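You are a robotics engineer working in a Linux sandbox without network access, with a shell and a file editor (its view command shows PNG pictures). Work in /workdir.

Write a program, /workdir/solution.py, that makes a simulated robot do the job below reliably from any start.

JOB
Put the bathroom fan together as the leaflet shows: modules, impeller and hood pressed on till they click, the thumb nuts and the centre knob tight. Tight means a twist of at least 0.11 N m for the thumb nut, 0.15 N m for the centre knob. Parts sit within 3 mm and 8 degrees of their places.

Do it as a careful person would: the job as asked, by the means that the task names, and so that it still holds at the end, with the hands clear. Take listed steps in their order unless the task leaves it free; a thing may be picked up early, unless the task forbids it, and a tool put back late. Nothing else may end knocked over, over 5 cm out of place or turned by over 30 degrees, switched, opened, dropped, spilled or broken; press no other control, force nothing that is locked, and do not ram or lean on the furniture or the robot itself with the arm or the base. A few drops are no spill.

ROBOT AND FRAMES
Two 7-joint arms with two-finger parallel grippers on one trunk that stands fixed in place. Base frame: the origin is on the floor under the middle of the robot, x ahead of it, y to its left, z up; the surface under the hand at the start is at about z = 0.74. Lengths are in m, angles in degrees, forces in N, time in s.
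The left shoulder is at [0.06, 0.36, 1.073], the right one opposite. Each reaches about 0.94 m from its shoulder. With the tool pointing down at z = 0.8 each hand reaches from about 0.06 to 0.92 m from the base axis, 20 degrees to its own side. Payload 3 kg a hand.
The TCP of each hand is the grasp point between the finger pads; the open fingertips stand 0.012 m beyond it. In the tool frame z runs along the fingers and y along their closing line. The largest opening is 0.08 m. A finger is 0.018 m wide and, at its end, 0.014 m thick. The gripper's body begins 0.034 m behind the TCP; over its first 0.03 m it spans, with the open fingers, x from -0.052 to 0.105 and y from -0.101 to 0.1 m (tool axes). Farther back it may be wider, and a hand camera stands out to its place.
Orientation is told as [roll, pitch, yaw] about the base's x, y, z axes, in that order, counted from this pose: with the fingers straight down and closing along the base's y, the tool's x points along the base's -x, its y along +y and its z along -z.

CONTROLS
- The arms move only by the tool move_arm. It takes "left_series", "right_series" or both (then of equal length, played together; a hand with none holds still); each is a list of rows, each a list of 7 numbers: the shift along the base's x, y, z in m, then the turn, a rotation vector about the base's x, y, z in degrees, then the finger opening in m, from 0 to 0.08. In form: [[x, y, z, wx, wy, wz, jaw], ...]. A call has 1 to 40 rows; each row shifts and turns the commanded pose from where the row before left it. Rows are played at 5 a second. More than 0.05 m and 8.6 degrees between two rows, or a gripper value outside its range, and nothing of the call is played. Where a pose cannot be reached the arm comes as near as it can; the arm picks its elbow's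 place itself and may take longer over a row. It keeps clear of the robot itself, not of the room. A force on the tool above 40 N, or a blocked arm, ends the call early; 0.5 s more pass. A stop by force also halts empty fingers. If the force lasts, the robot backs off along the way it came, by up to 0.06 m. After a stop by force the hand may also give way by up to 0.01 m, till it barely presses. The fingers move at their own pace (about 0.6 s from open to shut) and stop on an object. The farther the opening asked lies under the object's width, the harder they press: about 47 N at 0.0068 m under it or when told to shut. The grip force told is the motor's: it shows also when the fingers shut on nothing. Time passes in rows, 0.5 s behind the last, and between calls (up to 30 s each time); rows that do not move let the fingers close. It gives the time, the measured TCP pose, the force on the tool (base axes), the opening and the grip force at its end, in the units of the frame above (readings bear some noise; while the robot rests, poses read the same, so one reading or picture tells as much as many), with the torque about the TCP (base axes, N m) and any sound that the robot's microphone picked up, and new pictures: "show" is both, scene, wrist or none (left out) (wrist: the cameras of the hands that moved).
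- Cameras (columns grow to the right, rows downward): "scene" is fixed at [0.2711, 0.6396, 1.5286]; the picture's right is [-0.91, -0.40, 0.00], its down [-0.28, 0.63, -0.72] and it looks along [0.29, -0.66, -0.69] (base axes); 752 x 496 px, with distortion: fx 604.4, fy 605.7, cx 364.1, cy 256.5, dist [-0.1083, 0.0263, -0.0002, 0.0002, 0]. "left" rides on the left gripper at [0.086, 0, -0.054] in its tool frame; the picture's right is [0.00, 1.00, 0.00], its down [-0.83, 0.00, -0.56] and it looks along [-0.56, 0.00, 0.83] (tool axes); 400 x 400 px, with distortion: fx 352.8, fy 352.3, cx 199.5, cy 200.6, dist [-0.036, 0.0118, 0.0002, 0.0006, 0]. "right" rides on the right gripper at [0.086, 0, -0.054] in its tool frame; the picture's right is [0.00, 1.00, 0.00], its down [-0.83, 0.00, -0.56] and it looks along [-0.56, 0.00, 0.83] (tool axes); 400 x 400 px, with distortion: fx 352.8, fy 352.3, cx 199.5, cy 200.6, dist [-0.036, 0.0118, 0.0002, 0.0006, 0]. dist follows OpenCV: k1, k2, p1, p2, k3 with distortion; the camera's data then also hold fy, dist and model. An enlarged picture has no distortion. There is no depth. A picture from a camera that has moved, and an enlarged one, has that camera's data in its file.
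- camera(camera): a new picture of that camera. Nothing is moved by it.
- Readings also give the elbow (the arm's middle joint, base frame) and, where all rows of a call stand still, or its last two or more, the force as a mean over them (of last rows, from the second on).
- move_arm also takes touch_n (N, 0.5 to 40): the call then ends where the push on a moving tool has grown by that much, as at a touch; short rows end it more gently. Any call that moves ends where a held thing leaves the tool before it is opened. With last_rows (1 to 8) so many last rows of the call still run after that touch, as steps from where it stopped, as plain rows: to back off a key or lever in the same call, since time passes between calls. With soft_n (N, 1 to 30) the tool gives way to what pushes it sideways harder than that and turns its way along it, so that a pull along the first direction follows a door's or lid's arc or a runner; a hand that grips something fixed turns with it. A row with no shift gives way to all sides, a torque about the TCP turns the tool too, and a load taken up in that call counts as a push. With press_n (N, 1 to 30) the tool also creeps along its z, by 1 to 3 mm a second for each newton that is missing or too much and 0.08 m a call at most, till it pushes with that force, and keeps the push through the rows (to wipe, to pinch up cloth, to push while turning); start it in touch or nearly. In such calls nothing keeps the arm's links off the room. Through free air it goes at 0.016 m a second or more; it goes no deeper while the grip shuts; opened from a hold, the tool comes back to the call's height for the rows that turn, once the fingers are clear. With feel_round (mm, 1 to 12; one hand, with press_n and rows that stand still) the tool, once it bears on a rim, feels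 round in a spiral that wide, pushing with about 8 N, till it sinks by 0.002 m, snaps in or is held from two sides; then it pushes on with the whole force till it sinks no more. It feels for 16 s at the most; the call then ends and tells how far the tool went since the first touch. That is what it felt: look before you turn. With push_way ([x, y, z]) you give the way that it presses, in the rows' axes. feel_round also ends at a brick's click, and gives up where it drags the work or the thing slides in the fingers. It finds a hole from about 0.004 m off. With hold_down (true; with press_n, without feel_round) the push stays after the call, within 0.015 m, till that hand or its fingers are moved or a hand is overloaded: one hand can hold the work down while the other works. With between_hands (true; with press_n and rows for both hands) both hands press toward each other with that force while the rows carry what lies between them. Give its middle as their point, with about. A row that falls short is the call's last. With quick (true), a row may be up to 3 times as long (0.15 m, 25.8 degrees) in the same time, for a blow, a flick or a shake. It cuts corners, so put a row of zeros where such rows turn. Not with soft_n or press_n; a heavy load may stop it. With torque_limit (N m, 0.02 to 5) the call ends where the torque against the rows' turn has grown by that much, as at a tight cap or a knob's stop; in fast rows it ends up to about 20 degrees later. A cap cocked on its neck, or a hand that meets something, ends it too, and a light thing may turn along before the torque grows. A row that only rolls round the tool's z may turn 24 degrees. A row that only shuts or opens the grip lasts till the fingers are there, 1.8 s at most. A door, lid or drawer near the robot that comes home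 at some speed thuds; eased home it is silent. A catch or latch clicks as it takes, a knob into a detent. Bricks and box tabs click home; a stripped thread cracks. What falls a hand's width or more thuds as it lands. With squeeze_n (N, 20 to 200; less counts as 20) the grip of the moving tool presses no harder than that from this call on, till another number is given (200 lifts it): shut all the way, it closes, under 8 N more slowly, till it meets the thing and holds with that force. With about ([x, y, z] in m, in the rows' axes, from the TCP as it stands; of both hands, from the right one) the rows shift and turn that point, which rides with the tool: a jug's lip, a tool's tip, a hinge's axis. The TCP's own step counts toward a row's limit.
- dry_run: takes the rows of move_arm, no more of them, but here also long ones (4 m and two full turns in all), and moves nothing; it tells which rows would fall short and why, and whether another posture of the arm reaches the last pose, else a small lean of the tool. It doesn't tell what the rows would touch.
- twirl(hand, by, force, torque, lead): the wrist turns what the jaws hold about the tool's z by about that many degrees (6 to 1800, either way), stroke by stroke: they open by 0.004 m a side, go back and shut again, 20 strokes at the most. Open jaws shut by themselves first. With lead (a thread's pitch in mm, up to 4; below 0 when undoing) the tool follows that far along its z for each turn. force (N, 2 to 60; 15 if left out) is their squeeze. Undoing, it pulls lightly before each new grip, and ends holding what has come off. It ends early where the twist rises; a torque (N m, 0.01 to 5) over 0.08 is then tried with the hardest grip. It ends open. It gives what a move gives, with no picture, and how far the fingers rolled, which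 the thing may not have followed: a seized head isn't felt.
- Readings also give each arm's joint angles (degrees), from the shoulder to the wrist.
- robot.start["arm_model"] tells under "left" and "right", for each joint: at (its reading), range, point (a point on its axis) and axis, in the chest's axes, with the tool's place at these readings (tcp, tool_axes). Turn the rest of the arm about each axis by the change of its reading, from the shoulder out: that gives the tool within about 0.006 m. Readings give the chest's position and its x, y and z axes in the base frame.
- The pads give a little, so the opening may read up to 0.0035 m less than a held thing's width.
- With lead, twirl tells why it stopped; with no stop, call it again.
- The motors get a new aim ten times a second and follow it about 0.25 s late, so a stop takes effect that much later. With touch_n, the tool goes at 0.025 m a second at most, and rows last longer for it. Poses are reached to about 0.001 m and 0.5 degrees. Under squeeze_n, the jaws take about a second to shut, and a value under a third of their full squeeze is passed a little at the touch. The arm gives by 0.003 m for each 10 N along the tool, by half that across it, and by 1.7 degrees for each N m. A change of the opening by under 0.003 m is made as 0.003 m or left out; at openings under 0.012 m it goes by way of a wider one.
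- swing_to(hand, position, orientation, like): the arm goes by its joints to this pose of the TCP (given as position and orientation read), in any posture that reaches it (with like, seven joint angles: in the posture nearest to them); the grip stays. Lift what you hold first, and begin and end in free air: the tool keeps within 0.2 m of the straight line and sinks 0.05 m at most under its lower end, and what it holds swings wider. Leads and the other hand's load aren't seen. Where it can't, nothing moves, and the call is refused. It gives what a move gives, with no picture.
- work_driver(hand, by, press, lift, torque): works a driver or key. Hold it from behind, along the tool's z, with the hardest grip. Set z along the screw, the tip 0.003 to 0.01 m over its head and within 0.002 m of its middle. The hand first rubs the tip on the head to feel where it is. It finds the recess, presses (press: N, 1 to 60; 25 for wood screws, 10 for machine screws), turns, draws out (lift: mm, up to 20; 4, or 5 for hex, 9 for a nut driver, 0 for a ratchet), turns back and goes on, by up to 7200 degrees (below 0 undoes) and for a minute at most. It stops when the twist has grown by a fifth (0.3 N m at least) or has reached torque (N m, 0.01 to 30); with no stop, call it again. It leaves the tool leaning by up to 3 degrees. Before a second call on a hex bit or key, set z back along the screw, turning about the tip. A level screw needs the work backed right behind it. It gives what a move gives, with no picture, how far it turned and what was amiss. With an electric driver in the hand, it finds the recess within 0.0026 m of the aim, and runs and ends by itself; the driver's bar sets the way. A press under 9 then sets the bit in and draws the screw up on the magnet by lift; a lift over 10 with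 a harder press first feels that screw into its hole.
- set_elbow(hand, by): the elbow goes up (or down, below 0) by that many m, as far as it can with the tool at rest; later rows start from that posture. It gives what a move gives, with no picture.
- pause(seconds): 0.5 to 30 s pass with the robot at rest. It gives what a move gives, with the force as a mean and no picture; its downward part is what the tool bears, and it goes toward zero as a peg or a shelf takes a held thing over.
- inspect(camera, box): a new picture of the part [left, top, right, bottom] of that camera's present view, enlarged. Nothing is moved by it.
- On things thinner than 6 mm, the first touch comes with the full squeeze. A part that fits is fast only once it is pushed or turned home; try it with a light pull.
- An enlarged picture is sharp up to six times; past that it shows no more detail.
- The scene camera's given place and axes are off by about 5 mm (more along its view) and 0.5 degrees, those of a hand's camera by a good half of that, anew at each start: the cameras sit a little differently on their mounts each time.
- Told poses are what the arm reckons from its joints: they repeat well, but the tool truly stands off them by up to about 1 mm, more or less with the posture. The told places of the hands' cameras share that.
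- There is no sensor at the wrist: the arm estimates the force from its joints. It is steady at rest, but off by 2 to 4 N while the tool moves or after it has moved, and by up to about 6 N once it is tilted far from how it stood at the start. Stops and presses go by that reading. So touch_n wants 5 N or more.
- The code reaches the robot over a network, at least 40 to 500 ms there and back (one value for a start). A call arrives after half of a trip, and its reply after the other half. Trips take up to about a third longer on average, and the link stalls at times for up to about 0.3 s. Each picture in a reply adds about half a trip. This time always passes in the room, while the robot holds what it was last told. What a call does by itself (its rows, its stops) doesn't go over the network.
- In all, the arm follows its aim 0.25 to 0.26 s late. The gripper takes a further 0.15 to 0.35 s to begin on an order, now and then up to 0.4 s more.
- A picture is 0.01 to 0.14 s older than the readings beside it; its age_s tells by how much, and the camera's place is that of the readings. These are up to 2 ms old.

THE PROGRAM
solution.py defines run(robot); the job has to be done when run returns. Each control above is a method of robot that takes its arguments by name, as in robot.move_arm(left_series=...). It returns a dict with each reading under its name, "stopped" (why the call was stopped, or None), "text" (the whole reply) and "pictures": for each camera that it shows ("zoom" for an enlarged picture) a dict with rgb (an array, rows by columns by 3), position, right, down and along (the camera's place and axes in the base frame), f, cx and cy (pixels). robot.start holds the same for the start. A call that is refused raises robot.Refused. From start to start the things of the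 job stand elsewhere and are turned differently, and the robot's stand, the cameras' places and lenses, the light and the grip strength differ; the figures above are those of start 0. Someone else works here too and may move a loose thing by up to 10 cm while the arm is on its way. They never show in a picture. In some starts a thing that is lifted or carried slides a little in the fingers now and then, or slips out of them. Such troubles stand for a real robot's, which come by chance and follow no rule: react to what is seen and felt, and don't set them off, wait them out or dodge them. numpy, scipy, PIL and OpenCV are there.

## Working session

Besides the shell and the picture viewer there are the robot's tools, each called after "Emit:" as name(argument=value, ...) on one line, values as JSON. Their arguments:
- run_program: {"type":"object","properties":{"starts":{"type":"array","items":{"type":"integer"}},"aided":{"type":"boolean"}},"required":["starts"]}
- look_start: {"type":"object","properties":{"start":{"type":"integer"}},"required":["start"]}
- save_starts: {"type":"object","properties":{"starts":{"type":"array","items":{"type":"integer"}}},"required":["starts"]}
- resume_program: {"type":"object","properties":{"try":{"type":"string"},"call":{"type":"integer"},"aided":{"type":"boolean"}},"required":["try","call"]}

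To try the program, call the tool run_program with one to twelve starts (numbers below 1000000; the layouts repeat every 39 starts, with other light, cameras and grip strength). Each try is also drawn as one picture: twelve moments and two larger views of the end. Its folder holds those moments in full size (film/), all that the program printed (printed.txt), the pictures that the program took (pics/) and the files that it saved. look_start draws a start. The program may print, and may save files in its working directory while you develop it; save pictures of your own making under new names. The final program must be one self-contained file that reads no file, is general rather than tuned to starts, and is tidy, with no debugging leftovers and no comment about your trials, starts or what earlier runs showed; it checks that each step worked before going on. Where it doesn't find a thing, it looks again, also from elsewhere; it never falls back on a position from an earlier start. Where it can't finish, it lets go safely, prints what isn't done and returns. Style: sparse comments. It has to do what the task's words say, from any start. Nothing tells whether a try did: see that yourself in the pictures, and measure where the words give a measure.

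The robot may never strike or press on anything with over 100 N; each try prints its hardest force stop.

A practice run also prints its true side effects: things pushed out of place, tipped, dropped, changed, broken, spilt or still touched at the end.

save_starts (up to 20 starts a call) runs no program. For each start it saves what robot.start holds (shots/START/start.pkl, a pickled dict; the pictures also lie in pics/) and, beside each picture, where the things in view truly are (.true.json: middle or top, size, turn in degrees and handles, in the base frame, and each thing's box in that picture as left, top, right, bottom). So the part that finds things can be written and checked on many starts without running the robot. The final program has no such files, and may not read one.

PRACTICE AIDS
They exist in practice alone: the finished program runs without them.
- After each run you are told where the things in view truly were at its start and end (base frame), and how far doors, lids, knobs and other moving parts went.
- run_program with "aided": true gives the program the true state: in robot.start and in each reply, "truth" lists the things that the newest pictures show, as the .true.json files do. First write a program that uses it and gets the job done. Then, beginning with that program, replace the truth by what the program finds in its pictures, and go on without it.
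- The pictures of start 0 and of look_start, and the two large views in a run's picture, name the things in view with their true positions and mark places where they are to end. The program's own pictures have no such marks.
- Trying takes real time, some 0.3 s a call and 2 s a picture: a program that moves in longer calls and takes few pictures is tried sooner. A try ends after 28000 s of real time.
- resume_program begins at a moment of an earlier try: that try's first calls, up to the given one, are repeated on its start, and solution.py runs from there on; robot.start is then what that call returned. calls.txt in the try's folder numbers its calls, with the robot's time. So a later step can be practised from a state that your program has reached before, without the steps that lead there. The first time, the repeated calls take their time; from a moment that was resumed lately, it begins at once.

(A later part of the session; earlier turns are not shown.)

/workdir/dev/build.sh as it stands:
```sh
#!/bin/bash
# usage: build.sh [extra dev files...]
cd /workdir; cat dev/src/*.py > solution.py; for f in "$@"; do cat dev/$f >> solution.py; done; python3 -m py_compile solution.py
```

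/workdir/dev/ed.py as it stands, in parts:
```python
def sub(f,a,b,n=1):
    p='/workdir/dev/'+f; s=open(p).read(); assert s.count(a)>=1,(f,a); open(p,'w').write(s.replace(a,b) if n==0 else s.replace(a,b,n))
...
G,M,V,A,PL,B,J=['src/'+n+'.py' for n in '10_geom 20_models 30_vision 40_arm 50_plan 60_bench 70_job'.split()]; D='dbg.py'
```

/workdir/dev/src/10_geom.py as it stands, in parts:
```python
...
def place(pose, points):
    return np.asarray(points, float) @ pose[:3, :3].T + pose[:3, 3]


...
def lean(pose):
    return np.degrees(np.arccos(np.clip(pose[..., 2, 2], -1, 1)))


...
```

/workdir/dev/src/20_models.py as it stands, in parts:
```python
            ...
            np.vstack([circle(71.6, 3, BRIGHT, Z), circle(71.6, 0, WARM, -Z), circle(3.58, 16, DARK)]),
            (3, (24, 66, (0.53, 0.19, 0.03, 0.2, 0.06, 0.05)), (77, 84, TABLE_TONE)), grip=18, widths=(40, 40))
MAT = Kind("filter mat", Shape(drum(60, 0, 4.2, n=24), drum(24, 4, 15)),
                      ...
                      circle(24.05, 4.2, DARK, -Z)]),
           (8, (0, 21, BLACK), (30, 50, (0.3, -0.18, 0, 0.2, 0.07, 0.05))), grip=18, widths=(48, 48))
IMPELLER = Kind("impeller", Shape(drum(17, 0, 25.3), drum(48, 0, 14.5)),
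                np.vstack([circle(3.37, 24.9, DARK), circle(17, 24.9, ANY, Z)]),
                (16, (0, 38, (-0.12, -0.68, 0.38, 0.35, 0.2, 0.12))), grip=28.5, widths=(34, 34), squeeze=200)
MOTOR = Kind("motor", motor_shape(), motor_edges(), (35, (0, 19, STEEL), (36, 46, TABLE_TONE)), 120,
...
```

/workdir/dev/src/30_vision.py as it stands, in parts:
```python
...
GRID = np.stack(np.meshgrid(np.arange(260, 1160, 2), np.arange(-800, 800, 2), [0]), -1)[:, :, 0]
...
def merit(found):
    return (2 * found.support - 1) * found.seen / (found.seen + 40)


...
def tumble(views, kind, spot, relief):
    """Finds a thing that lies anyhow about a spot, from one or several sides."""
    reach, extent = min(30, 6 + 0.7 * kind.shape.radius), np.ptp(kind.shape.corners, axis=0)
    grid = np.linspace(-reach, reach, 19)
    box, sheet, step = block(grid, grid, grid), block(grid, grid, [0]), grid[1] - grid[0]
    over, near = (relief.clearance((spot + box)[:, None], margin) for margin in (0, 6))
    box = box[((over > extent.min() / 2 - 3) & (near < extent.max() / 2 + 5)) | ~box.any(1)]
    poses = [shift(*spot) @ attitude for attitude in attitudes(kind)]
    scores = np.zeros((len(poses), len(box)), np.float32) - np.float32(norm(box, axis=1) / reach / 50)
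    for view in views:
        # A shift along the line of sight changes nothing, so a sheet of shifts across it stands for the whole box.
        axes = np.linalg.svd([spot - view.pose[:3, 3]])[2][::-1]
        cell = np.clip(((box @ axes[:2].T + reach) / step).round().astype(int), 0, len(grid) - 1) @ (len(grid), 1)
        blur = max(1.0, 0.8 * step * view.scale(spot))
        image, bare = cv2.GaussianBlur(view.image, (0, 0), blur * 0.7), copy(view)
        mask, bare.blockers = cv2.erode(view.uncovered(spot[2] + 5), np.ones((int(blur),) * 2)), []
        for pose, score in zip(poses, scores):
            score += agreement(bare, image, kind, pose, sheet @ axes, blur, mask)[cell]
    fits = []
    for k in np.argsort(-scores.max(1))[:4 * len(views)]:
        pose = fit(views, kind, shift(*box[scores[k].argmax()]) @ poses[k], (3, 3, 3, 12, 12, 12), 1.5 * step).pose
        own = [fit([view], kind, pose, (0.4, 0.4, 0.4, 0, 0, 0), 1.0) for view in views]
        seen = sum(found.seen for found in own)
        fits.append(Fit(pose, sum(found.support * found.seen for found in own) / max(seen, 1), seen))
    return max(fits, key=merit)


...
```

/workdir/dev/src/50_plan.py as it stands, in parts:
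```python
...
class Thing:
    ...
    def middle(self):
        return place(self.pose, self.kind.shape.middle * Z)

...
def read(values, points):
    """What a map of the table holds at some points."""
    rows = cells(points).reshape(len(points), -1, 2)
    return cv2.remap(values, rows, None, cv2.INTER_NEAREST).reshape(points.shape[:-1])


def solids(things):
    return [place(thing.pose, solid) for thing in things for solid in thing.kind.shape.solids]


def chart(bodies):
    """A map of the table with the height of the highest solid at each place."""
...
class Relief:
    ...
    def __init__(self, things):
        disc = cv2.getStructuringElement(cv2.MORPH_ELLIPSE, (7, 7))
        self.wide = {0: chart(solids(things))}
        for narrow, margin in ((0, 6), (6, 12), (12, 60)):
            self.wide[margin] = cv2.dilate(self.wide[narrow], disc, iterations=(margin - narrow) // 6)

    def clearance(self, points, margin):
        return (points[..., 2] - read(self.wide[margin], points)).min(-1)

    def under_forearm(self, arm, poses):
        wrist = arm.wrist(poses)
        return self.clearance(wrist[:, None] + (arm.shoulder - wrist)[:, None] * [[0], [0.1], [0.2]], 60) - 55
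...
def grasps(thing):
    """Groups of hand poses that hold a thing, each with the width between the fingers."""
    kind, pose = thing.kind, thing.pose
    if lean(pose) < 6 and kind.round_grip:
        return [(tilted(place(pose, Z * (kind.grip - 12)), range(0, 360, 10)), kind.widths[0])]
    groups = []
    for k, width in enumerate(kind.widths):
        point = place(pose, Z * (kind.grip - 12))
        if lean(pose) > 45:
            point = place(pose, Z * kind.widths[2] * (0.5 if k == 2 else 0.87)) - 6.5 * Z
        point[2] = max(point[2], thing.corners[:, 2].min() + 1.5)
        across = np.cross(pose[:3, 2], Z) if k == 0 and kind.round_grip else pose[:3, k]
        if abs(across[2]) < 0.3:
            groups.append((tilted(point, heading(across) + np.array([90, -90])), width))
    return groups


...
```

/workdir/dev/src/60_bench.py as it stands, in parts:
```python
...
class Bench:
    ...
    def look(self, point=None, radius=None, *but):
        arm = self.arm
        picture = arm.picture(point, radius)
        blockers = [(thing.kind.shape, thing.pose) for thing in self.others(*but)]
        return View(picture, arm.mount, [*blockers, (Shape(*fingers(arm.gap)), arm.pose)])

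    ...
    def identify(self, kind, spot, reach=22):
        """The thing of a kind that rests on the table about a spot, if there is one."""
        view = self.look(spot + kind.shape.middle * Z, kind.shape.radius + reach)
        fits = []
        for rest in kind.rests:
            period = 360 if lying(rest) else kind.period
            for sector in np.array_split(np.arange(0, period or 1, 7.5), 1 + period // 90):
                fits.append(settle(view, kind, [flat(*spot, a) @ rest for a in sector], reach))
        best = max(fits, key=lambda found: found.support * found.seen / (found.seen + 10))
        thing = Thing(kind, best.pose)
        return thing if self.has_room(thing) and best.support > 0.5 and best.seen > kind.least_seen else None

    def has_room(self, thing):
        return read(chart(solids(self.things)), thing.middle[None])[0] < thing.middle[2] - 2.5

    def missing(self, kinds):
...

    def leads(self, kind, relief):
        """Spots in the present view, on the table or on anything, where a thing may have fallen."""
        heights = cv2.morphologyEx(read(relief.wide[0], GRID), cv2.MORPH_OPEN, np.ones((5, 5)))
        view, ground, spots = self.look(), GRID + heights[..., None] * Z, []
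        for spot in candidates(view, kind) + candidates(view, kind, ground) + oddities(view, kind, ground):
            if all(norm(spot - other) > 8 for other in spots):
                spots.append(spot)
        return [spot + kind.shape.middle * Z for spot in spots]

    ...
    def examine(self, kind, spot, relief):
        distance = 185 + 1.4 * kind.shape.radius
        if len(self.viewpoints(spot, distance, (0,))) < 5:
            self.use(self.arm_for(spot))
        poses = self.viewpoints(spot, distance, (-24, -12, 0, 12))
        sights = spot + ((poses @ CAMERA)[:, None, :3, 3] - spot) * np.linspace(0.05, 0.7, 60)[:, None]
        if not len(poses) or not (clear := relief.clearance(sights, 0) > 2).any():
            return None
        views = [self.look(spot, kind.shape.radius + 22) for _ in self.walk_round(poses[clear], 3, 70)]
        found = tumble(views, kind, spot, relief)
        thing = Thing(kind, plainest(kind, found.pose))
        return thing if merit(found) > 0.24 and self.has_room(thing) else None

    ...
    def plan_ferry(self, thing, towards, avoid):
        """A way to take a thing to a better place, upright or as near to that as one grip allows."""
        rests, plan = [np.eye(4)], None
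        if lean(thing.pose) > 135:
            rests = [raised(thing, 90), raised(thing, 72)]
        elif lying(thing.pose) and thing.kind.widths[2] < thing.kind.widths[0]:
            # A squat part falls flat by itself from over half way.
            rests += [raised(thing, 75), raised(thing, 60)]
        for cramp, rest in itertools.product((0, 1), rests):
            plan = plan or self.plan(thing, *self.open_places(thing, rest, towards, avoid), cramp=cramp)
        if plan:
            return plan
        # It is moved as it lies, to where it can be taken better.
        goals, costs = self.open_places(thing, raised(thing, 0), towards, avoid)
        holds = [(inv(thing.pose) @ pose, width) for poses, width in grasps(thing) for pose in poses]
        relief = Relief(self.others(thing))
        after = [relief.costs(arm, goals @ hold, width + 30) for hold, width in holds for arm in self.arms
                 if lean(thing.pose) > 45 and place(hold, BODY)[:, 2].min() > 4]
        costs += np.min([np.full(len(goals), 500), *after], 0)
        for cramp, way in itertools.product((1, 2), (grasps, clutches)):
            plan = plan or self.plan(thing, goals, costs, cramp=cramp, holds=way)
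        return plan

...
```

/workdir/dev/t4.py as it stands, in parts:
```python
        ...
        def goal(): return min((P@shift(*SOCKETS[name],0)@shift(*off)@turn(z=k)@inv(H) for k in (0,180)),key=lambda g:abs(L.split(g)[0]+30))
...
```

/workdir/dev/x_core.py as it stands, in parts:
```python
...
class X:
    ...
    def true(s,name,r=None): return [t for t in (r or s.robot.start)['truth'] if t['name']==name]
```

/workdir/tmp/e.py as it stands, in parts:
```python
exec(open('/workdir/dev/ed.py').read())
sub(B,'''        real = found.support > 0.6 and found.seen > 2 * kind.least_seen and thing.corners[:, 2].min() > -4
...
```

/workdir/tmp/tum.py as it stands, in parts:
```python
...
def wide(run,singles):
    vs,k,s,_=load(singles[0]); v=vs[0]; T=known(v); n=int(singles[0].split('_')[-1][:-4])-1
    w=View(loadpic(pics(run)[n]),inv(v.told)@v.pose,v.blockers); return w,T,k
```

```bash
cd /workdir; cat dev/src/70_job*
```

```text
# ---------------------------------------------------------------- the job

@dataclass(eq=False)
class Seat:
    """Where a part goes on the back plate. The heights are those of its underside."""
    kind: Kind
    at: tuple
    entry: float            # where it may first touch
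    home: float
    play: float = 3.0       # how far above home it rests once it has gone in
    clicks: bool = False
    twist: float = 0.0      # N m that it has to bear once it is tight
    base: Kind = PLATE      # what it is lined up with
    part: Thing = None
    done: bool = False


SEARCH = np.vstack([0 * X, 0 * X, 1.3 * spoke([0, 180, 60, 240, 120, 300]), 2.3 * spoke([30, 210, 150, 330])])


def leaflet_order():
    middle = (0, 0)
    return [*(Seat(BUSH, stud[:2], 37, 10) for stud in STUDS),
            Seat(MOTOR, middle, 27, 9),
            *(Seat(NUT, stud[:2], 37, 23, 7.5, twist=0.11) for stud in STUDS),
            Seat(HUMIDITY, SOCKETS[HUMIDITY.name], 14, 5, 7.5, True),
            Seat(TIMER, SOCKETS[TIMER.name], 14, 5, 7.5, True),
            Seat(CAPACITOR, SOCKETS[CAPACITOR.name], 16, 4),
            Seat(IMPELLER, middle, 67, 48, 6, True, base=MOTOR),
            Seat(HOOD, middle, 20, 4, 6, True),
            Seat(MAT, middle, 126, 82, base=HOOD),
            Seat(DISC, middle, 126, 100, 6, base=HOOD),
            Seat(KNOB, middle, 126, 116.5, 7.5, twist=0.15, base=HOOD)]


class Job(Bench):
    def __init__(self, robot):
        super().__init__(robot)
        self.seats = leaflet_order()

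    @property
    def plate(self):
        return self.all_of(PLATE)[0]

    def goal(self, seat):
        base = self.all_of(seat.base)[0].pose
        return flat(*base[:2, 3], 0, heading(base[:3, 0])) @ shift(*seat.at, seat.home)

    # -------- the back plate

    @property
    def fan(self):
        return [thing for thing in self.things if thing.mounted or thing.kind is PLATE]

    def move_fan(self, change):
        for thing in self.fan:
            thing.pose = change @ thing.pose

    def locate(self, least=0.75):
        """Measures where the fan stands, by its hood once that is on. Tells whether the hand could stay for it."""
        outside = next((hood for hood in self.all_of(HOOD) if hood.mounted), self.plate)
        before = outside.pose
        stayed = self.see(outside, 6, least)
        if not stayed:
            self.overlook(outside.middle, 370)
        if not stayed and not self.see(outside, 12, 0.7):
            whole = replace(outside.kind, shape=Shape(*(place(inv(before), solid) for solid in solids(self.fan))))
            poses = [spun(before, a, outside.middle) for a in range(-42, 43, 3)]
            found = settle(self.look(outside.middle, 240, *self.fan), whole, poses, 115, 36)
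            if found.support < 0.5:
                raise Lost("cannot find the fan")
            outside.pose = found.pose
        change, outside.pose = level(outside.pose, before[2, 3]) @ inv(before), before
        self.move_fan(change)
        return stayed

    def approach(self, pose):
        """Goes to pose(), which depends on where the fan stands, and measures the fan from there if it can."""
        for least in (0.75, 0.45):
            self.travel(pose())
            if self.locate(least):
                return
        self.travel(pose())

    def work_spot(self):
        """The best shift of the plate for reaching it and turning the nuts, and what lies in its way."""
        pose, steps = self.plate.pose, block(range(-300, 301, 10), range(-250, 251, 10), [0])
        loose = self.others(*self.fan)
        studs, middles = place(pose, STUDS) + steps[:, None], pose[:3, 3] + steps
        sockets = place(pose, [(*at, 0) for at in SOCKETS.values()]) + steps[:, None]
        left, right = (arm.shoulder for arm in self.arms)
        lack = np.max([np.minimum(apart(studs, left), apart(studs, right)).max(1) - 770,
                       apart(sockets, left).max(1) - 810, apart(middles, right) - 780,
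                       114 - read(distances(chart(solids(loose)) > 65), studs).min(1)], 0)
        if lack[len(steps) // 2] <= 0:
            return 0 * X, []
        cost = norm(steps, axis=1) / 10 + 2 * excess(lack, -15) + 100 * excess(lack, -4)
        cost += 2 * excess(62, read(self.inland, middles))
        track, crossed = steps[:, None, None] * np.linspace(0, 1, 12)[:, None, None] @ pose[:3, :3], []
        for thing in loose:
            x, y = ((thing.outline - pose[:2, 3]) @ pose[:2, :2]).T
            gaps = np.maximum(np.abs(x - track[..., 0]), np.abs(y - track[..., 1])).min(-1) - 91
            crossed.append(gaps.min(1) < np.minimum(10, gaps[:, 0] - 1))
            cost += crossed[-1] * (1e6 if thing.kind in LANDMARKS else 35)
        best = cost.argmin()
        return steps[best], [thing for thing, hit in zip(loose, crossed) if hit[best]]

    def plan_slide(self, step):
        """The handiest pinch on the plate's rim for sliding it."""
        pose, fan = self.plate.pose, Relief(self.things)
        rest = Relief(self.others(*self.fan))
        sides = [pose @ turn(z=a) for a in range(0, 360, 90)]
        poses = np.vstack([tilted(place(side, (83.2, along, 8)), heading(side[:3, 0]) + np.array([90, -90]), (-20, 0, 20))
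                           for side in sides for along in range(-60, 61, 15)])
        plans = []
        for arm in self.arms:
            cost = fan.costs(arm, poses, 16)
            cost += np.max([rest.costs(arm, shift(*step * part) @ poses, 3) for part in np.linspace(0, 1, 8)], 0)
            plans.append(Plan(cost.min(), self.plate, arm, poses[cost.argmin()], 8, 16, shift(*step)))
        return min(plans, key=lambda plan: plan.cost)

    def slide(self, step):
        plan, planned = self.plan_slide(step), self.plate.pose
        if np.isinf(plan.cost):
            raise Trouble("the back plate cannot be slid")
        self.use(plan.arm)
        arm = self.arm
        arm.jaw, arm.width = plan.opening, plan.width
        self.travel(shift(z=70) @ plan.grasp)
        if self.locate():
            grasp = self.plate.pose @ inv(planned) @ plan.grasp
            arm.go(shift(z=70) @ grasp, grasp, touch_n=12)
            arm.grip(0, squeeze_n=200)
            start = arm.pose
            arm.play(arm.between(arm.aim, plan.goal @ arm.aim, 12))
            self.move_fan(shift(*(arm.at - start[:3, 3])[:2]))
            self.let_go()
            self.locate()

    def make_room(self):
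        for _ in range(12):
            step, in_the_way = self.work_spot()
            if in_the_way:
                corners = self.plate.corners
                self.ferry(in_the_way[0], self.plate.middle + step, [np.vstack([corners, corners + step])])
            elif step.any():
                self.slide(step)
            else:
                return

    # -------- putting parts on

    def press(self, force, rest):
        """Pushes down in steps, giving way sideways, till it pushes with a force or something clicks."""
        arm = self.arm
        for _ in range(10):
            push = arm.force - rest
            if push[2] > force - 2 or arm.clicked:
                return
            down = 0.3 * min(10, force - push[2])
            step = push * (0.12, 0.12, 0) - down * (Z + 0.25 * spoke(heading(arm.at - arm.shoulder)))
            if not arm.play([shift(*step) @ arm.aim]):
                return

    def fetch(self, seat):
        """Picks up a part for a seat. Gives the turn in which it is to go on."""
        for _ in range(8):
            self.gather([seat.kind], True)
            goal, loose = self.goal(seat), [thing for thing in self.all_of(seat.kind) if not thing.mounted]
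            loose.sort(key=lambda thing: (thing.stands, apart(thing.middle, goal[:3, 3])))
            plans = [self.plan(thing, turns(goal, seat.kind), most_tilt=26) for thing in loose if loose[0].stands]
            if not any(plans):
                self.ferry(loose[0], goal[:3, 3])
                continue
            plan = min(filter(None, plans), key=lambda plan: plan.cost)
            if seat.kind.shape.radius > 45:
                self.use(plan.arm)
                self.overlook(goal[:3, 3], 260)
                if not self.locate():
                    continue
            if self.take_hold(plan):
                return inv(goal) @ plan.goal
        raise Trouble(f"cannot get hold of the {seat.kind.name}")

    def insert(self, seat, spin):
        arm, thing = self.arm, self.arm.load
        bulky, gripped = seat.kind.shape.radius > 45, arm.hold

        def hand(z):
            return shift(z=z - seat.home) @ self.goal(seat) @ spin @ inv(arm.hold) @ shift(*offset)

        for misses, offset in enumerate(SEARCH):
            if bulky:
                self.travel(hand(seat.entry + 20))
            else:
                self.approach(lambda: hand(seat.entry + 20))
            if not self.see_load() and misses:
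                raise Trouble(f"the {thing.kind.name} has slipped")
            arm.go(hand(seat.entry + 18))
            rest, arm.clicked = arm.force, False
            arm.feel(hand(seat.home - 4))
            if arm.clicked or thing.pose[2, 3] < seat.home + seat.play:
                break
        else:
            raise Trouble(f"the {thing.kind.name} does not go on")
        if not seat.clicks and (arm.pose @ gripped)[2, 3] > seat.entry - 1.5:
            raise Trouble(f"the {thing.kind.name} has slid too far in the fingers")
        self.press(46 if seat.clicks else 10, rest)
        if seat.clicks and not arm.clicked:
            raise Trouble(f"the {thing.kind.name} has not clicked")
        if not seat.clicks and (not arm.holding or thing.pose[2, 3] < seat.home - 7):
            raise Trouble(f"the {thing.kind.name} has missed its seat")
        arm.load, seat.part, thing.mounted = None, thing, True
        thing.pose = level(self.goal(seat) @ spin, max(thing.pose[2, 3], seat.home))
        self.let_go()

    def sits(self, seat, above):
        """Measures a part on its seat. Tells whether it is there, and no more than so far above home."""
        self.locate()
        thing = seat.part
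        found = fit([self.look_at(thing, 6)], thing.kind, thing.pose, (0.7, 0.7, 2, 0.3, 0.3, 1), 3.0)
        error = found.pose[:3, 3] - self.goal(seat)[:3, 3]
        if found.support < 0.3 or norm(error[:2]) > 3 or error[2] > above:
            return False
        thing.pose = found.pose
        return True

    def start_over(self, seat):
        thing, seat.part = seat.part, None
        thing.mounted = False
        self.seek(thing)
        raise Trouble(f"the {thing.kind.name} did not sit as it should")

    def install(self, seat):
        if not all(other.done for other in self.seats if other.kind is NUT):
            self.make_room()
        if not seat.part:
            self.insert(seat, self.fetch(seat))
        # A part that has clicked or is on its thread is never pulled off again.
        if not self.sits(seat, seat.play) and not (seat.clicks or seat.twist):
            self.start_over(seat)
        if seat.twist:
            self.screw(seat)
        seat.done = True

    # -------- screwing

    def straddle(self, seat):
        """Brings the open fingers round a nut or knob on its thread."""
        arm, thing = self.arm, seat.part
        arm.width = thing.kind.widths[0]
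        arm.jaw = arm.width + 9

        def hand(above):
            at = (*self.goal(seat)[:2, 3], thing.pose[2, 3] + thing.kind.grip + above)
            return tool(*at, arm.middle_yaw(shift(*at)))

        self.approach(lambda: hand(40))
        arm.go(hand(30), hand(1.5), touch_n=12)

    def tighten(self, seat):
        """Turns on while pressing down, which keeps the fan from turning along. Gives the twist borne."""
        arm, idle, twists = self.arm, [], []
        for _ in range(3):
            arm.roll(-4, 4)
            idle.append(arm.twist)
        rest, arm.clicked = arm.force, False
        arm.grip(0, squeeze_n=200)
        if not arm.holding:
            raise Trouble(f"the fingers did not close on the {seat.kind.name}")
        self.press(16, rest)
        # The pads may slide over the ribs for some 20 degrees before they bite.
        while len(twists) < 8 and sum(twists[-2:]) / 2 < seat.twist + 0.17:
            arm.roll(-5, 5)
            twists.append(arm.twist - np.mean(idle))
        arm.play([arm.pose])
        self.let_go()
        return np.convolve(twists, (0.5, 0.5)).max()

    def screw(self, seat):
        thing, tight = seat.part, 0
        self.use(self.arm_for(thing.middle))
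        for _ in range(10):
            self.straddle(seat)
            rolled, seated = self.arm.twirl(800, 0.06)
            if self.arm.gap < self.arm.width - 2:
                self.start_over(seat)
            thing.pose = level(thing.pose, max(seat.home, thing.pose[2, 3] - PITCH * rolled / 360))
            if seated:
                self.straddle(seat)
                if self.tighten(seat) > seat.twist + 0.04:
                    tight += 1
                    if self.sits(seat, 2.5) or tight == 3:
                        return
        raise Trouble(f"the {thing.kind.name} does not get tight")

    # -------- when something has gone wrong

    def release(self):
        """Frees the hand. What it holds is put on the table."""
        arm, thing = self.arm, self.arm.load
        if thing and arm.holding:
            self.rise(40)
            goals, costs = self.open_places(thing, np.eye(4), self.plate.middle)
            costs += Relief(self.others(thing)).costs(arm, goals @ inv(arm.hold), arm.width + 8)
            self.put_down(goals[costs.argmin()])
            return
        arm.load = None
        arm.grip(min(80, max(arm.jaw, arm.gap + 8)))
        with suppress(Trouble):
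            self.rise()

    def recover(self):
        thing = self.arm.load
        self.release()
        if self.arm.wound_up:
            self.park()
        if thing:
            self.seek(thing)

    def persist(self, step):
        """Tries a step till it works, with the hand freed in between."""
        patience = 8
        while True:
            if patience % 4 == 0:
                for arm in self.arms:
                    arm.shunned.clear()
            try:
                if patience < 8:
                    self.recover()
                return step()
            except (Trouble, self.arm.robot.Refused) as trouble:
                print(trouble)
                patience -= 4 if isinstance(trouble, Lost) else 1
                if patience <= 0:
                    raise Trouble("giving up") from trouble

    def assemble(self):
        self.persist(self.survey)
        for seat in self.seats:
            self.persist(lambda: self.install(seat))

    def withdraw(self):
        """Lets go safely, whatever the state, and takes the hand away."""
        with suppress(Trouble):
            if not self.seats[-1].done:
                self.release()
        with suppress(Trouble):
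            if self.arm.load:
                self.arm.feel(level(self.arm.aim, 12))
                self.let_go()
            self.park()


def run(robot):
    job = Job(robot)
    try:
        job.assemble()
    except Trouble as trouble:
        print(trouble)
    finally:
        job.withdraw()
    left = [seat.kind.name for seat in job.seats if not seat.done]
    print("not done: " + ", ".join(left) if left else "the fan is together")
```

```bash
cd /workdir; cat dev/dbg.py; cat dev/t24.py; cat dev/resume.sh; cat dev/ed.py
```

```text
# ======================================== DEV ONLY
import functools, traceback, pickle, time
np.set_printoptions(suppress=True,precision=1,linewidth=200)
_LOG=open('log.txt','w'); _ST=dict(t=0,truth=[],n=0,depth=0,pic=0,full=None)
def _log(*a): print(f"{_ST['t']:6.1f} #{_ST['n']}",' '*_ST['depth'],*a,file=_LOG,flush=True)
def _fmt(p): return f"{np.round(p[:3,3],1)} y{heading(p[:3,0]):.0f} l{lean(p):.0f}"
def _hand(a,p): return f"{a.side[0]}{np.round(p[:3,3],1)} y{a.yaw(p):.0f} t{lean(p@DOWN):.0f}"
def _true(kind,pose):
    c=[t for t in _ST['truth'] if t['name'].replace('fan ','')==kind.name]
    if not c or kind is LEAFLET: return ''
    m=place(pose,kind.shape.middle*Z); t=min(c,key=lambda t:norm(np.array(t['centre'])*1000-TABLE-m)); q=np.array(t['centre'])*1000-TABLE
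    if kind is MOTOR: q=q-14*spoke(t['yaw']+90)
    if 'module' in kind.name: m=place(pose,(0,0,18))
    return f"err{np.round(m-q,1)} tilt{t['tilt']}"
class _Robot:
    def __init__(s,r): s.r=r; s.start=r.start; s.Refused=r.Refused
    def __getattr__(s,n):
        def f(**k):
            r=getattr(s.r,n)(**k); _ST['n']+=1; _ST['t']=r.get('clock',_ST['t'])
            if r.get('pictures'): _ST['pic']+=1
            _ST['r']=r
            if r.get('truth'): _ST['truth']=r['truth']
            x=[l[:130] for l in r['text'].split('\n') if n=='move_arm' and not l.startswith(('left_','right_','chest','clock','stops so far')) and 'allow a turn' not in l and 'as much as was asked' not in l]
            if x: _log('  >',x)
            return r
        return f
_fit=fit
def fit(views,kind,pose,*a,**k):
    f=_fit(views,kind,pose,*a,**k); _ST['last']=(views,kind,f); _ST.setdefault('fits',[]).append((views,kind,f)); return f
_tumble=tumble
def tumble(views,kind,spot,relief):
    t0=time.process_time(); f=_tumble(views,kind,spot,relief); _ST['fits']=[]
    _log('tumble',len(views),kind.name,spot,f"{f.support:.2f}/{f.seen}",_fmt(f.pose),_true(kind,f.pose),f"{time.process_time()-t0:.0f}s"); _draw('tumble%d'%len(views),views,kind,f)
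    pickle.dump(dict(kind=kind.name,spot=spot,truth=_ST['truth'],views=[{**v.__dict__,'image':v.image.round().astype(np.uint8),'blockers':[(s.solids,p) for s,p in v.blockers]} for v in views]),open(f"tumble_{_ST['n']}.pkl",'wb'))
    return f
def _draw(tag,views,kind,f):
    ims=[]
    for view in views:
        im=view.image.clip(0,255).astype(np.uint8); ims.append(im)
        for u in visible(view,kind,f.pose)[1]: cv2.circle(im,tuple((u*16).astype(int)),12,(255,0,0),-1,cv2.LINE_AA,4)
        cv2.putText(im,f"{_ST['n']} {tag} {f.support:.2f}/{f.seen}",(3,14),0,.5,(255,255,0),1)
    cv2.imwrite(f"x_{_ST['n']:04d}_{tag}_{kind.name.split()[-1]}.jpg",np.hstack(ims)[...,::-1])
def _wrap(cls,name,pre=None,post=None,fits=False):
    g=getattr(cls,name)
    def f(s,*a,**k):
        if pre and (m:=str(pre(s,*a,**k))): _log(name,m)
        _ST['depth']+=1
        if fits: _ST['fits']=[]
        try: r=g(s,*a,**k)
        except Trouble as e: _log('!!',name,e); raise
        finally:
            _ST['depth']-=1
            if fits and _ST['fits']:
                v,kd,ft=max(_ST['fits'],key=lambda q:q[2].support) if name in('identify','see_load') else _ST['fits'][-1]
                _log(name,kd.name,f"{ft.support:.2f}/{ft.seen}",_fmt(ft.pose),_true(kd,ft.pose)); _draw(name,v,kd,ft); _ST['fits']=[]
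        if post: _log(name,post(s,r,*a,**k))
        return r
    setattr(cls,name,f)
_wrap(Bench,'see',fits=True); _wrap(Bench,'identify',fits=True); _wrap(Bench,'find_leaflet',fits=True)
def _tf(a,kind,pose):
    c=[t for t in _ST['truth'] if t['name'].replace('fan ','')==kind.name]
    if not c: return ''
    m=place(pose,kind.shape.middle*Z); t=min(c,key=lambda t:norm(np.array(t['centre'])*1000-TABLE-m)); q=np.array(t['centre'])*1000-TABLE
    if kind is MOTOR: q=q-14*spoke(t['yaw']+90)
    return np.round((m-q-_ST.get('perr',0)*np.array([1,1,0]))@a.level_frame[:3,:3],1)
def _pre_load(s,*a): _ST['prior']=s.arm.load.pose; return ''
_wrap(Bench,'see_load',_pre_load,fits=True,post=lambda s,r,*a:f"{r} ERR {s.arm.load.kind.name.split()[-1]} prior{_tf(s.arm,s.arm.load.kind,_ST['prior'])} raw{_tf(s.arm,s.arm.load.kind,_ST['last'][2].pose)} used{_tf(s.arm,s.arm.load.kind,s.arm.load.pose)} hold {s.arm.hold[:3,3]} gap {s.arm.gap:.1f}")
_wrap(Bench,'take_hold',lambda s,p:f"{p.thing.kind.name} {_hand(p.arm,p.grasp)} cost {p.cost:.0f}",lambda s,r,p:f"{r} hold {s.arm.hold[:3,3]} gap {s.arm.gap:.1f} J{s.arm.joints.round().astype(int)}" if r else r,True)
def _perr(s,r,*a):
    o=next((h for h in s.all_of(HOOD) if h.mounted),s.plate); c=[t for t in _ST['truth'] if o.kind.name in t['name']]
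    if c: _ST['perr']=o.pose[:3,3]-(np.array(c[0]['centre'])*1000-TABLE)
    return f"{r} J{s.arm.joints.round().astype(int)}"
_wrap(Job,'locate',post=_perr)
_wrap(Bench,'calibrate',post=lambda s,r,p:f"{s.arm.side} {s.arm.mount[:3,3]} {rotvec(s.arm.mount).round(2).tolist()} {_fmt(p.pose)} {_true(PLATE,p.pose)}")
_wrap(Bench,'examine',post=lambda s,r,*a:r and _fmt(r.pose)); _wrap(Bench,'put_down',lambda s,g:_hand(s.arm,g@inv(s.arm.hold))); _wrap(Bench,'seek',lambda s,t:t.kind.name); _wrap(Bench,'ferry',lambda s,t,*a:t.kind.name+' '+_fmt(t.pose)); _wrap(Bench,'rummage',lambda s,k:k.name); _wrap(Bench,'scan',lambda s,k:_hand(s.arm,s.arm.pose))
_wrap(Job,'install',lambda s,t:_save(s,t)); _wrap(Job,'slide',lambda s,t:t); _wrap(Job,'recover',lambda s:'RECOVER'); _wrap(Job,'sits',fits=True,post=lambda s,r,*a:r); _wrap(Job,'start_over',lambda s,t:'OVER')
_wrap(Job,'insert',lambda s,t,sp:_hand(s.arm,s.goal(t)@sp@inv(s.arm.hold)))
_wrap(Arm,'feel',post=lambda s,r,*a:f"{r} off{(s.pose-a[0])[:2,3]} z {s.at[2]:.1f} part {s.load.pose[2,3] if s.load else 0:.1f} F{s.force} gap {s.gap:.1f}")
_wrap(Job,'press',post=lambda s,r,f,rest:f"z {s.arm.at[2]:.1f} part {s.arm.load.pose[2,3] if s.arm.load else 0:.1f} F{s.arm.force-rest} gap {s.arm.gap:.1f} {s.arm.clicked}")
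_wrap(Arm,'twirl',post=lambda s,r,*a:f"{a} {r} {s.at} y{s.yaw(s.pose):.0f} {s.stop if not r[1] else ''} gap {s.gap:.1f}")
def _rel(job,seat):
    a=job.arm; a.picture(a.at,30)
    P=[t for t in _ST['truth'] if 'plate' in t['name'] or ('hood' in t['name'] and seat.kind is KNOB)]; N=[t for t in _ST['truth'] if t['name']==seat.kind.name]
    if not P or not N: return ''
    N=min(N,key=lambda t:norm(np.array(t['centre'])*1000-TABLE-a.at)); return f"fan {P[0]['yaw']} rel {wrap(N['yaw']-P[0]['yaw']):.0f} z {N['centre'][2]}"
_wrap(Job,'tighten',_rel,lambda s,r,t:_rel(s,t)+f" twist {r:.2f} {s.arm.clicked}")
_wrap(Arm,'unwind',lambda s:f"J{s.joints}",lambda s,r:f"J{s.joints} {s.stop}")
def _save(job,seat):
    st=dict(things=[(t.kind.name,t.pose,t.mounted) for t in job.things],arms=[(a.mount,a.aim,a.jaw) for a in job.arms],arm=job.arms.index(job.arm),
      seats=[(t.done,job.things.index(t.part) if t.part in job.things else None) for t in job.seats],inland=cv2.resize(job.inland,None,fx=.2,fy=.2).astype(np.uint8))
    pickle.dump(st,open(f"state_{_ST['n']}.pkl",'wb')); return '======== '+seat.kind.name
def _load(job,st):
    K={k.name:k for k in KINDS}; job.things=[Thing(K[n],p,m) for n,p,m in st['things']]; job.arm=job.arms[st['arm']]
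    for a,(m,aim,jaw) in zip(job.arms,st['arms']): a.mount,a.aim,a.jaw=m,aim,jaw
    for t,(d,p) in zip(job.seats,st['seats']): t.done,t.part=d,(None if p is None else job.things[p])
    job.inland=cv2.resize(st['inland'],None,fx=5,fy=5).astype(np.float32)
_run=run
def run(robot):
    try: _run(_Robot(robot))
    except Exception as e: _log(traceback.format_exc()); print('CRASH',repr(e))
    finally: _log('pictures',_ST['pic'],'cpu',time.process_time())

_RNG={}; _ODDS={BUSH:0,NUT:0,MOTOR:.5,HUMIDITY:.5,TIMER:.5,CAPACITOR:.9,IMPELLER:.9,HOOD:.6,MAT:.7,DISC:.7,KNOB:.9}
_th0=Bench.take_hold
def _take(s,plan):
    r=_th0(s,plan); rng=_RNG.setdefault(0,np.random.default_rng(int(s.plate.middle[0]*10))); t=plan.thing
    if r and not _RNG.get(t.kind.name+str(sum(x.done for x in s.seats))) and rng.random()<_ODDS[t.kind]:
        _RNG[t.kind.name+str(sum(x.done for x in s.seats))]=1; s.arm.drop=rng.uniform(4,22)
    return r
Bench.take_hold=_take
_pl0=Arm.play
def _play(s,poses,**o):
    k=getattr(s,'drop',None)
    if k is None or not s.load or len(poses)<3: return _pl0(s,poses,**o)
    s.drop=None; k=int(min(k,len(poses)-1)); poses=poses[:k+3]
    rows=[np.r_[(b-a)[:3,3]/1000,rotvec(b@inv(a)),(s.width+8)/1000*(i>=k)].round(7).tolist() for i,(a,b) in enumerate(zip([s.aim,*poses],poses))]
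    s.take(s.robot.move_arm(**{s.side+'_series':rows+[[0]*6+[(s.width+8)/1000]]*3})); s.aim=s.pose
    _log('TEST DROP',s.load.kind.name,k,_fmt(s.load.pose)); s.grip(0); s.stop='the held thing left the tool'
    return False
Arm.play=_play
def _assemble(s):
    s.persist(s.survey)
    for seat in s.seats:
        try: s.persist(lambda: s.install(seat))
        except Trouble as e:
            print('GAVE UP',seat.kind.name); _log('GAVE UP'); seat.done=True; s.release()
            if seat.kind in(HOOD,MOTOR): raise
Job.assemble=_assemble
#!/bin/bash
# usage: resume.sh run call [extra files]  -> builds a solution that continues from the saved state
cd /workdir; r=$1; c=$2; shift 2; dev/build.sh dbg.py "$@"
python3 - <<P >> solution.py
import base64,zlib
b=base64.b64encode(zlib.compress(open('runs/$r/state_$c.pkl','rb').read())).decode()
print(f"""
import base64,zlib
def _survey(job):
    _load(job,pickle.loads(zlib.decompress(base64.b64decode('{b}')))); _ST['n']=$c
Job.survey=_survey
_inst=Job.install
Job.install=lambda s,t: None if t.done else _inst(s,t)
""")
P
def sub(f,a,b,n=1):
    p='/workdir/dev/'+f; s=open(p).read(); assert s.count(a)>=1,(f,a); open(p,'w').write(s.replace(a,b) if n==0 else s.replace(a,b,n))
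def between(f,a,b,new):
    p='/workdir/dev/'+f; s=open(p).read(); i=s.index(a); j=s.index(b,i+1) if b else len(s); open(p,'w').write(s[:i]+new+s[j:])
G,M,V,A,PL,B,J=['src/'+n+'.py' for n in '10_geom 20_models 30_vision 40_arm 50_plan 60_bench 70_job'.split()]; D='dbg.py'
```

```bash
cd /workdir; cp -r dev/src dev/old/src_050; cat > tmp/e1.py <<'E'
exec(open('/workdir/dev/ed.py').read())
sub(M,'''    @property
    def least_seen(self):''','''    @property
    def bulky(self):
        return self.shape.radius > 45

    @property
    def least_seen(self):''')
sub(M,"grip=18, widths=(40, 40))","grip=18, widths=(40, 40),\n            tumbles=50)")
sub(M,"grip=18, widths=(48, 48))","grip=18, widths=(48, 48),\n           tumbles=50)")
sub(M,"grip=28.5, widths=(34, 34), squeeze=200)","grip=28.5, widths=(34, 34), squeeze=200,\n                tumbles=60)")
sub(V,'''    over, near = (relief.clearance((spot + box)[:, None], margin) for margin in (0, 6))
    box = box[((over > extent.min() / 2 - 3) & (near < extent.max() / 2 + 5)) | ~box.any(1)]
''','''    borne = relief.clearance((spot + box)[:, None], 6) < extent.max() / 2 + 5
    box = box[(borne & (relief.headroom(kind, spot + box) > extent.min() / 2 - 3)) | ~box.any(1)]
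''')
sub(PL,'''            self.wide[margin] = cv2.dilate(self.wide[narrow], disc, iterations=(margin - narrow) // 6)
''','''            self.wide[margin] = cv2.dilate(self.wide[narrow], disc, iterations=(margin - narrow) // 6)
        self.ground = cv2.morphologyEx(self.wide[0], cv2.MORPH_OPEN, np.ones((5, 5)))

    def headroom(self, kind, middles):
        """How high a thing's middle is over what it may rest on. Studs pass through it; bulky things are hollow."""
        return middles[:, 2] - (0 if kind.bulky else read(self.ground, middles))
''')
sub(PL,'''        if lean(pose) > 45:
            point = place''','''        if lean(pose) > 45 and not kind.bulky:
            point = place''')
sub(B,'''        thing = Thing(kind, best.pose)
        return thing if self.has_room(thing) and best.support > 0.5 and best.seen > kind.least_seen else None

    def has_room(self, thing):
        return read(chart(solids(self.things)), thing.middle[None])[0] < thing.middle[2] - 2.5
''','''        thing = Thing(kind, best.pose)
        free = read(chart(solids(self.things)), thing.middle[None])[0] < thing.middle[2] - 2.5
        return thing if free and best.support > 0.5 and best.seen > kind.least_seen else None
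''')
sub(B,'''        heights = cv2.morphologyEx(read(relief.wide[0], GRID), cv2.MORPH_OPEN, np.ones((5, 5)))
        view, ground, spots = self.look(), GRID + heights[..., None] * Z, []
''','''        view, ground, spots = self.look(), GRID + read(relief.ground, GRID)[..., None] * Z, []
''')
sub(B,"return thing if merit(found) > 0.24 and self.has_room(thing) else None","return thing if merit(found) > 0.24 and relief.headroom(kind, thing.middle[None])[0] > 2.5 else None")
sub(B,"thing.kind.widths[2] < thing.kind.widths[0]","thing.kind.widths[-1] < thing.kind.widths[0]")
sub(J,"if seat.kind.shape.radius > 45:","if seat.kind.bulky:")
sub(J,'''        arm, thing = self.arm, self.arm.load
        bulky, gripped = seat.kind.shape.radius > 45, arm.hold
''','''        arm, thing, gripped = self.arm, self.arm.load, self.arm.hold
''')
sub(J,"            if bulky:\n","            if seat.kind.bulky:\n")
sub(J,'''    def release(self):''','''    def leads(self, kind, relief):
        """A part may also have fallen onto its own seat."""
        seat = next(seat for seat in self.seats if not seat.done)
        own = [place(self.goal(seat), (kind.shape.middle + 8) * Z)] if seat.kind is kind else []
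        return own + super().leads(kind, relief)

    def release(self):''')
E
python3 tmp/e1.py; dev/build.sh; ls tmp runs | head -100; cat tmp/tum.py; nproc
```

```text
runs:
003_start0
004_start0
005_start0
006_start0
007_start0
008_start0
009_start0
010_start5
011_start5
012_start5
013_start5
014_start5
015_start5
016_start5
017_start5
018_start5
019_start5
020_start5
021_start5
022_start5
023_start5
024_start0
024_start1
024_start10
024_start11
024_start12
024_start2
024_start3
024_start4
024_start6
024_start7
024_start8
024_start9
025_start5
026_start5
027_start5
028_start5
029_start5
030_start0
030_start1
030_start2
030_start3
030_start4
030_start6
031_start6
032_start0
032_start1
032_start10
032_start11
032_start12
032_start13
032_start2
032_start3
032_start4
032_start7
032_start8
032_start9
033_start1
034_start8
035_start8
036_start8
037_start0
037_start10
037_start11
037_start12
037_start13
037_start14
037_start2
037_start3
037_start4
037_start7
037_start8
037_start9
038_start10
039_start10
040_start12
040_start3
040_start8
040_start9
041_start11
042_start55
042_start59
042_start61
042_start63
042_start65
042_start66
042_start67
042_start69
042_start71
042_start73
042_start74
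042_start77
043_start55
044_start55
045_start55
046_start101
046_start102
046_start103
047_start124
exec(open('/workdir/dev/off.py').read())
import re
def load(f):
    d=pickle.load(open(f,'rb')); vs=[]
    for q in d['views']:
        v=View.__new__(View); v.__dict__.update(q); v.image=v.image.astype(np.float32); v.blockers=[(Shape(*s),p) for s,p in q['blockers']]; vs.append(v)
    return vs,BYNAME[d['kind']],d['spot'],d['truth']
def groups(run):
    """rummages: kind, true middle, single calls, triple calls"""
    out=[]
    for l in open(f'/workdir/runs/{run}/log.txt'):
        if re.search(r' rummage [a-z]',l) and '!!' not in l: out.append([[],[]])
        if m:=re.search(r'#(\d+) +tumble (\d)',l): out[-1][m[2]=='3'].append(f'/workdir/runs/{run}/tumble_{m[1]}.pkl')
    return [g for g in out if g[0]]
def lost(files):
    """the true place of the thing that the program does not know"""
    c={}
    for f in files:
        d=pickle.load(open(f,'rb')); k=BYNAME[d['kind']]
        known=[place(p,np.vstack(s)).mean(0) for s,p in d['views'][0]['blockers'] if np.vstack(s).shape==k.shape.corners.shape and np.allclose(np.vstack(s),k.shape.corners)]
        for t in d['truth']:
            q=np.array(t['centre'])*1000-TABLE
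            if tname(t)==k.name and all(norm(q-o)>8 for o in known): return q,t['tilt']
    return None,None
def offray(v,spot,q):
    a=(spot-v.pose[:3,3]); a/=norm(a); return norm(np.cross(a,q-spot))
def known(v):
    T=[]
    for s,p in v.blockers[:-1]:
        c=np.vstack(s.solids); k=[k for k in KINDS if c.shape==k.shape.corners.shape and np.allclose(c,k.shape.corners)][0]; T.append(Thing(k,p))
    v.blockers=[(t.kind.shape,t.pose) for t in T]+v.blockers[-1:]
    return T
exec(open('/workdir/tmp/hold.py').read().split('\n',1)[1].split('arr=')[0])
def wide(run,singles):
    vs,k,s,_=load(singles[0]); v=vs[0]; T=known(v); n=int(singles[0].split('_')[-1][:-4])-1
    w=View(loadpic(pics(run)[n]),inv(v.told)@v.pose,v.blockers); return w,T,k
2
```

```bash
cd /workdir; cat dev/t25.py dev/t26.py; cat tmp/lib.py; cat tmp/tries.py; ls runs/047_start139 | head -30; python3 - <<'E'
import json,glob
f=sorted(glob.glob('shots/*/*/*.true.json')+glob.glob('shots/*/*.true.json'))[0]; print(f); print(open(f).read()[:700])
E
```

```text
def _assemble(s):
    s.survey(); a=s.arm=s.arms[1]; a.aim=a.pose; a.jaw=0; a.width=30
    seat=next(t for t in s.seats if t.kind is HOOD); thing=s.all_of(HOOD)[0]
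    thing.pose=flat(650.9,-60.5,36.6,-1.25); a.load=thing; a.hold=inv(a.pose)@thing.pose
    def tr(): return [(t['name'][4:8],t['yaw'],t['tilt'],t['centre']) for t in _ST['truth'] if 'hood' in t['name'] or 'plate' in t['name']]
    for k in range(2): s.see_load(); print('see',heading(thing.pose[:3,0]),tr())
    hold=a.hold
    for yaw in (0,.5,-.5,1,-1,1.5,-1.5,2,-2,2.5,-2.5,3,-3):
        g=lambda z: flat(650.6,-60.2,z,-1.25+yaw)@inv(hold)
        a.go(g(30)); a.picture(a.at,30); t=tr(); a.feel(g(12)); print(yaw,round(thing.pose[2,3],1),heading(thing.pose[:3,0]).round(2),a.force,t); a.go(g(30))
Job.assemble=_assemble
Job.withdraw=lambda s:None
exec(open('/workdir/tmp/hold.py').read())
OLD={}
for f in ('10_geom','20_models'): exec(open(f'/workdir/dev/old/src_042/{f}.py').read(),OLD)
OLDK={k.name:k for k in OLD['KINDS']}
RUNS=[r.split('/')[-1] for r in sorted(glob.glob('/workdir/runs/037_*')+glob.glob('/workdir/runs/042_*'))]
def sees2(run,name):
    P=pics(run); L=open(f'/workdir/runs/{run}/log.txt').read().split('\n'); M={}
    for l in L:
        if m:=re.search(r'calibrate (\w+) \[(.*?)\] \[(.*?)\]',l): M[m[1]]=nudge(np.r_[arr(m[2]),arr(m[3])])
        if m:=re.search(r'take_hold (.*) ([lr])\[',l): side={'l':'left','r':'right'}[m[2]]
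        if (m:=re.search(r'#(\d+) +(see|check) '+name+r' (\S+)/\d+ \[(.*?)\] y(-?\d+) l0 err\[(.*?)\]',l)) and float(m[3])>.4:
            p=loadpic(P[int(m[1])]); v=View(p,M[side],[]); 
            yield int(m[1]),m[2],v,flat(*arr(m[4]),float(m[5])),arr(m[4])-arr(m[6])*(1,1,0)

def data(name):
    out=[]
    for run in RUNS:
        try:
          for c,tag,v,pose,true in sees2(run,name):
            if tag=='see' and abs(pose[2,3])<.5: out.append([v,pose,true])
        except AssertionError: pass
    return out
def held(name):
    global seat
    H=[]
    for run in RUNS:
        s=int(run.split('start')[1])%39; seat0=seat; seat=lambda r,side,s=s: seat0(f'x_start{s}',side)
        H+=[q for q in loads(run) if q[1].name==name]; seat=seat0
    return H
import glob,re,sys,collections
runs=sys.argv[1:]
T=collections.defaultdict(list)
for r in runs:
  for f in sorted(glob.glob(f'/workdir/runs/{r}_start*/log.txt')):
    s=f.split('start')[1].split('/')[0]; kind=None; n=0; on=False
    for l in open(f):
        if 'take_hold True' in l: gap=float(re.search(r'gap (\S+)',l)[1])
        m=re.search(r'========\s*(.*)',l)
        if m: kind=m[1].strip()
        m=re.search(r' insert ([lr])\[.*t(\d+)',l)
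        if m: n=0; on=True; tag=m[1]+m[2]
        if on and ' feel ' in l: n+=1
        if on and (' press ' in l or '!! insert' in l):
            on=False
            if n: T[kind].append((s,n if ' press ' in l else -n,gap,tag))
for k,v in T.items():
    print(k,len(v),'first',sum(x[1]==1 for x in v),' '.join(f"{s}:{n}({g},{t})" if k=='rubber bush' else f"{s}:{n}" for s,n,g,t in v if n!=1 or k=='rubber bush'))
calls.txt
film.png
log.txt
printed.txt
solution.py
state_161.pkl
state_177.pkl
state_202.pkl
state_232.pkl
state_249.pkl
state_319.pkl
state_407.pkl
state_469.pkl
state_514.pkl
state_546.pkl
state_563.pkl
state_588.pkl
state_671.pkl
state_693.pkl
state_719.pkl
state_737.pkl
state_761.pkl
state_779.pkl
state_81.pkl
tumble_214.pkl
tumble_215.pkl
tumble_216.pkl
tumble_217.pkl
tumble_218.pkl
tumble_219.pkl
shots/0/pics/000_left.true.json
{"time_s": 0.0, "things": [{"name": "fan back plate", "centre": [0.643, -0.136, 0.758], "size": [0.182, 0.182, 0.037], "yaw": -74.0, "tilt": 0, "foot_top_z": [0.74, 0.777], "box": [-4, 174, 150, 304]}, {"name": "rubber bush", "centre": [0.507, 0.246, 0.745], "size": [0.016, 0.016, 0.01], "yaw": -17.0, "tilt": 0, "foot_top_z": [0.74, 0.75], "box": [365, 147, 382, 163]}, {"name": "rubber bush", "centre": [0.482, -0.21, 0.745], "size": [0.016, 0.016, 0.01], "yaw": 127.0, "tilt": 0, "foot_top_z": [0.74, 0.75]}, {"name": "rubber bush", "centre": [0.508, 0.056, 0.745], "size": [0.016, 0.016, 0.01], "yaw": -85.0, "tilt": 0, "foot_top_z": [0.74, 0.75], "box": [198, 148, 212, 165]}, {"name": "fan motcat: dev/t26.py: No such file or directory
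```

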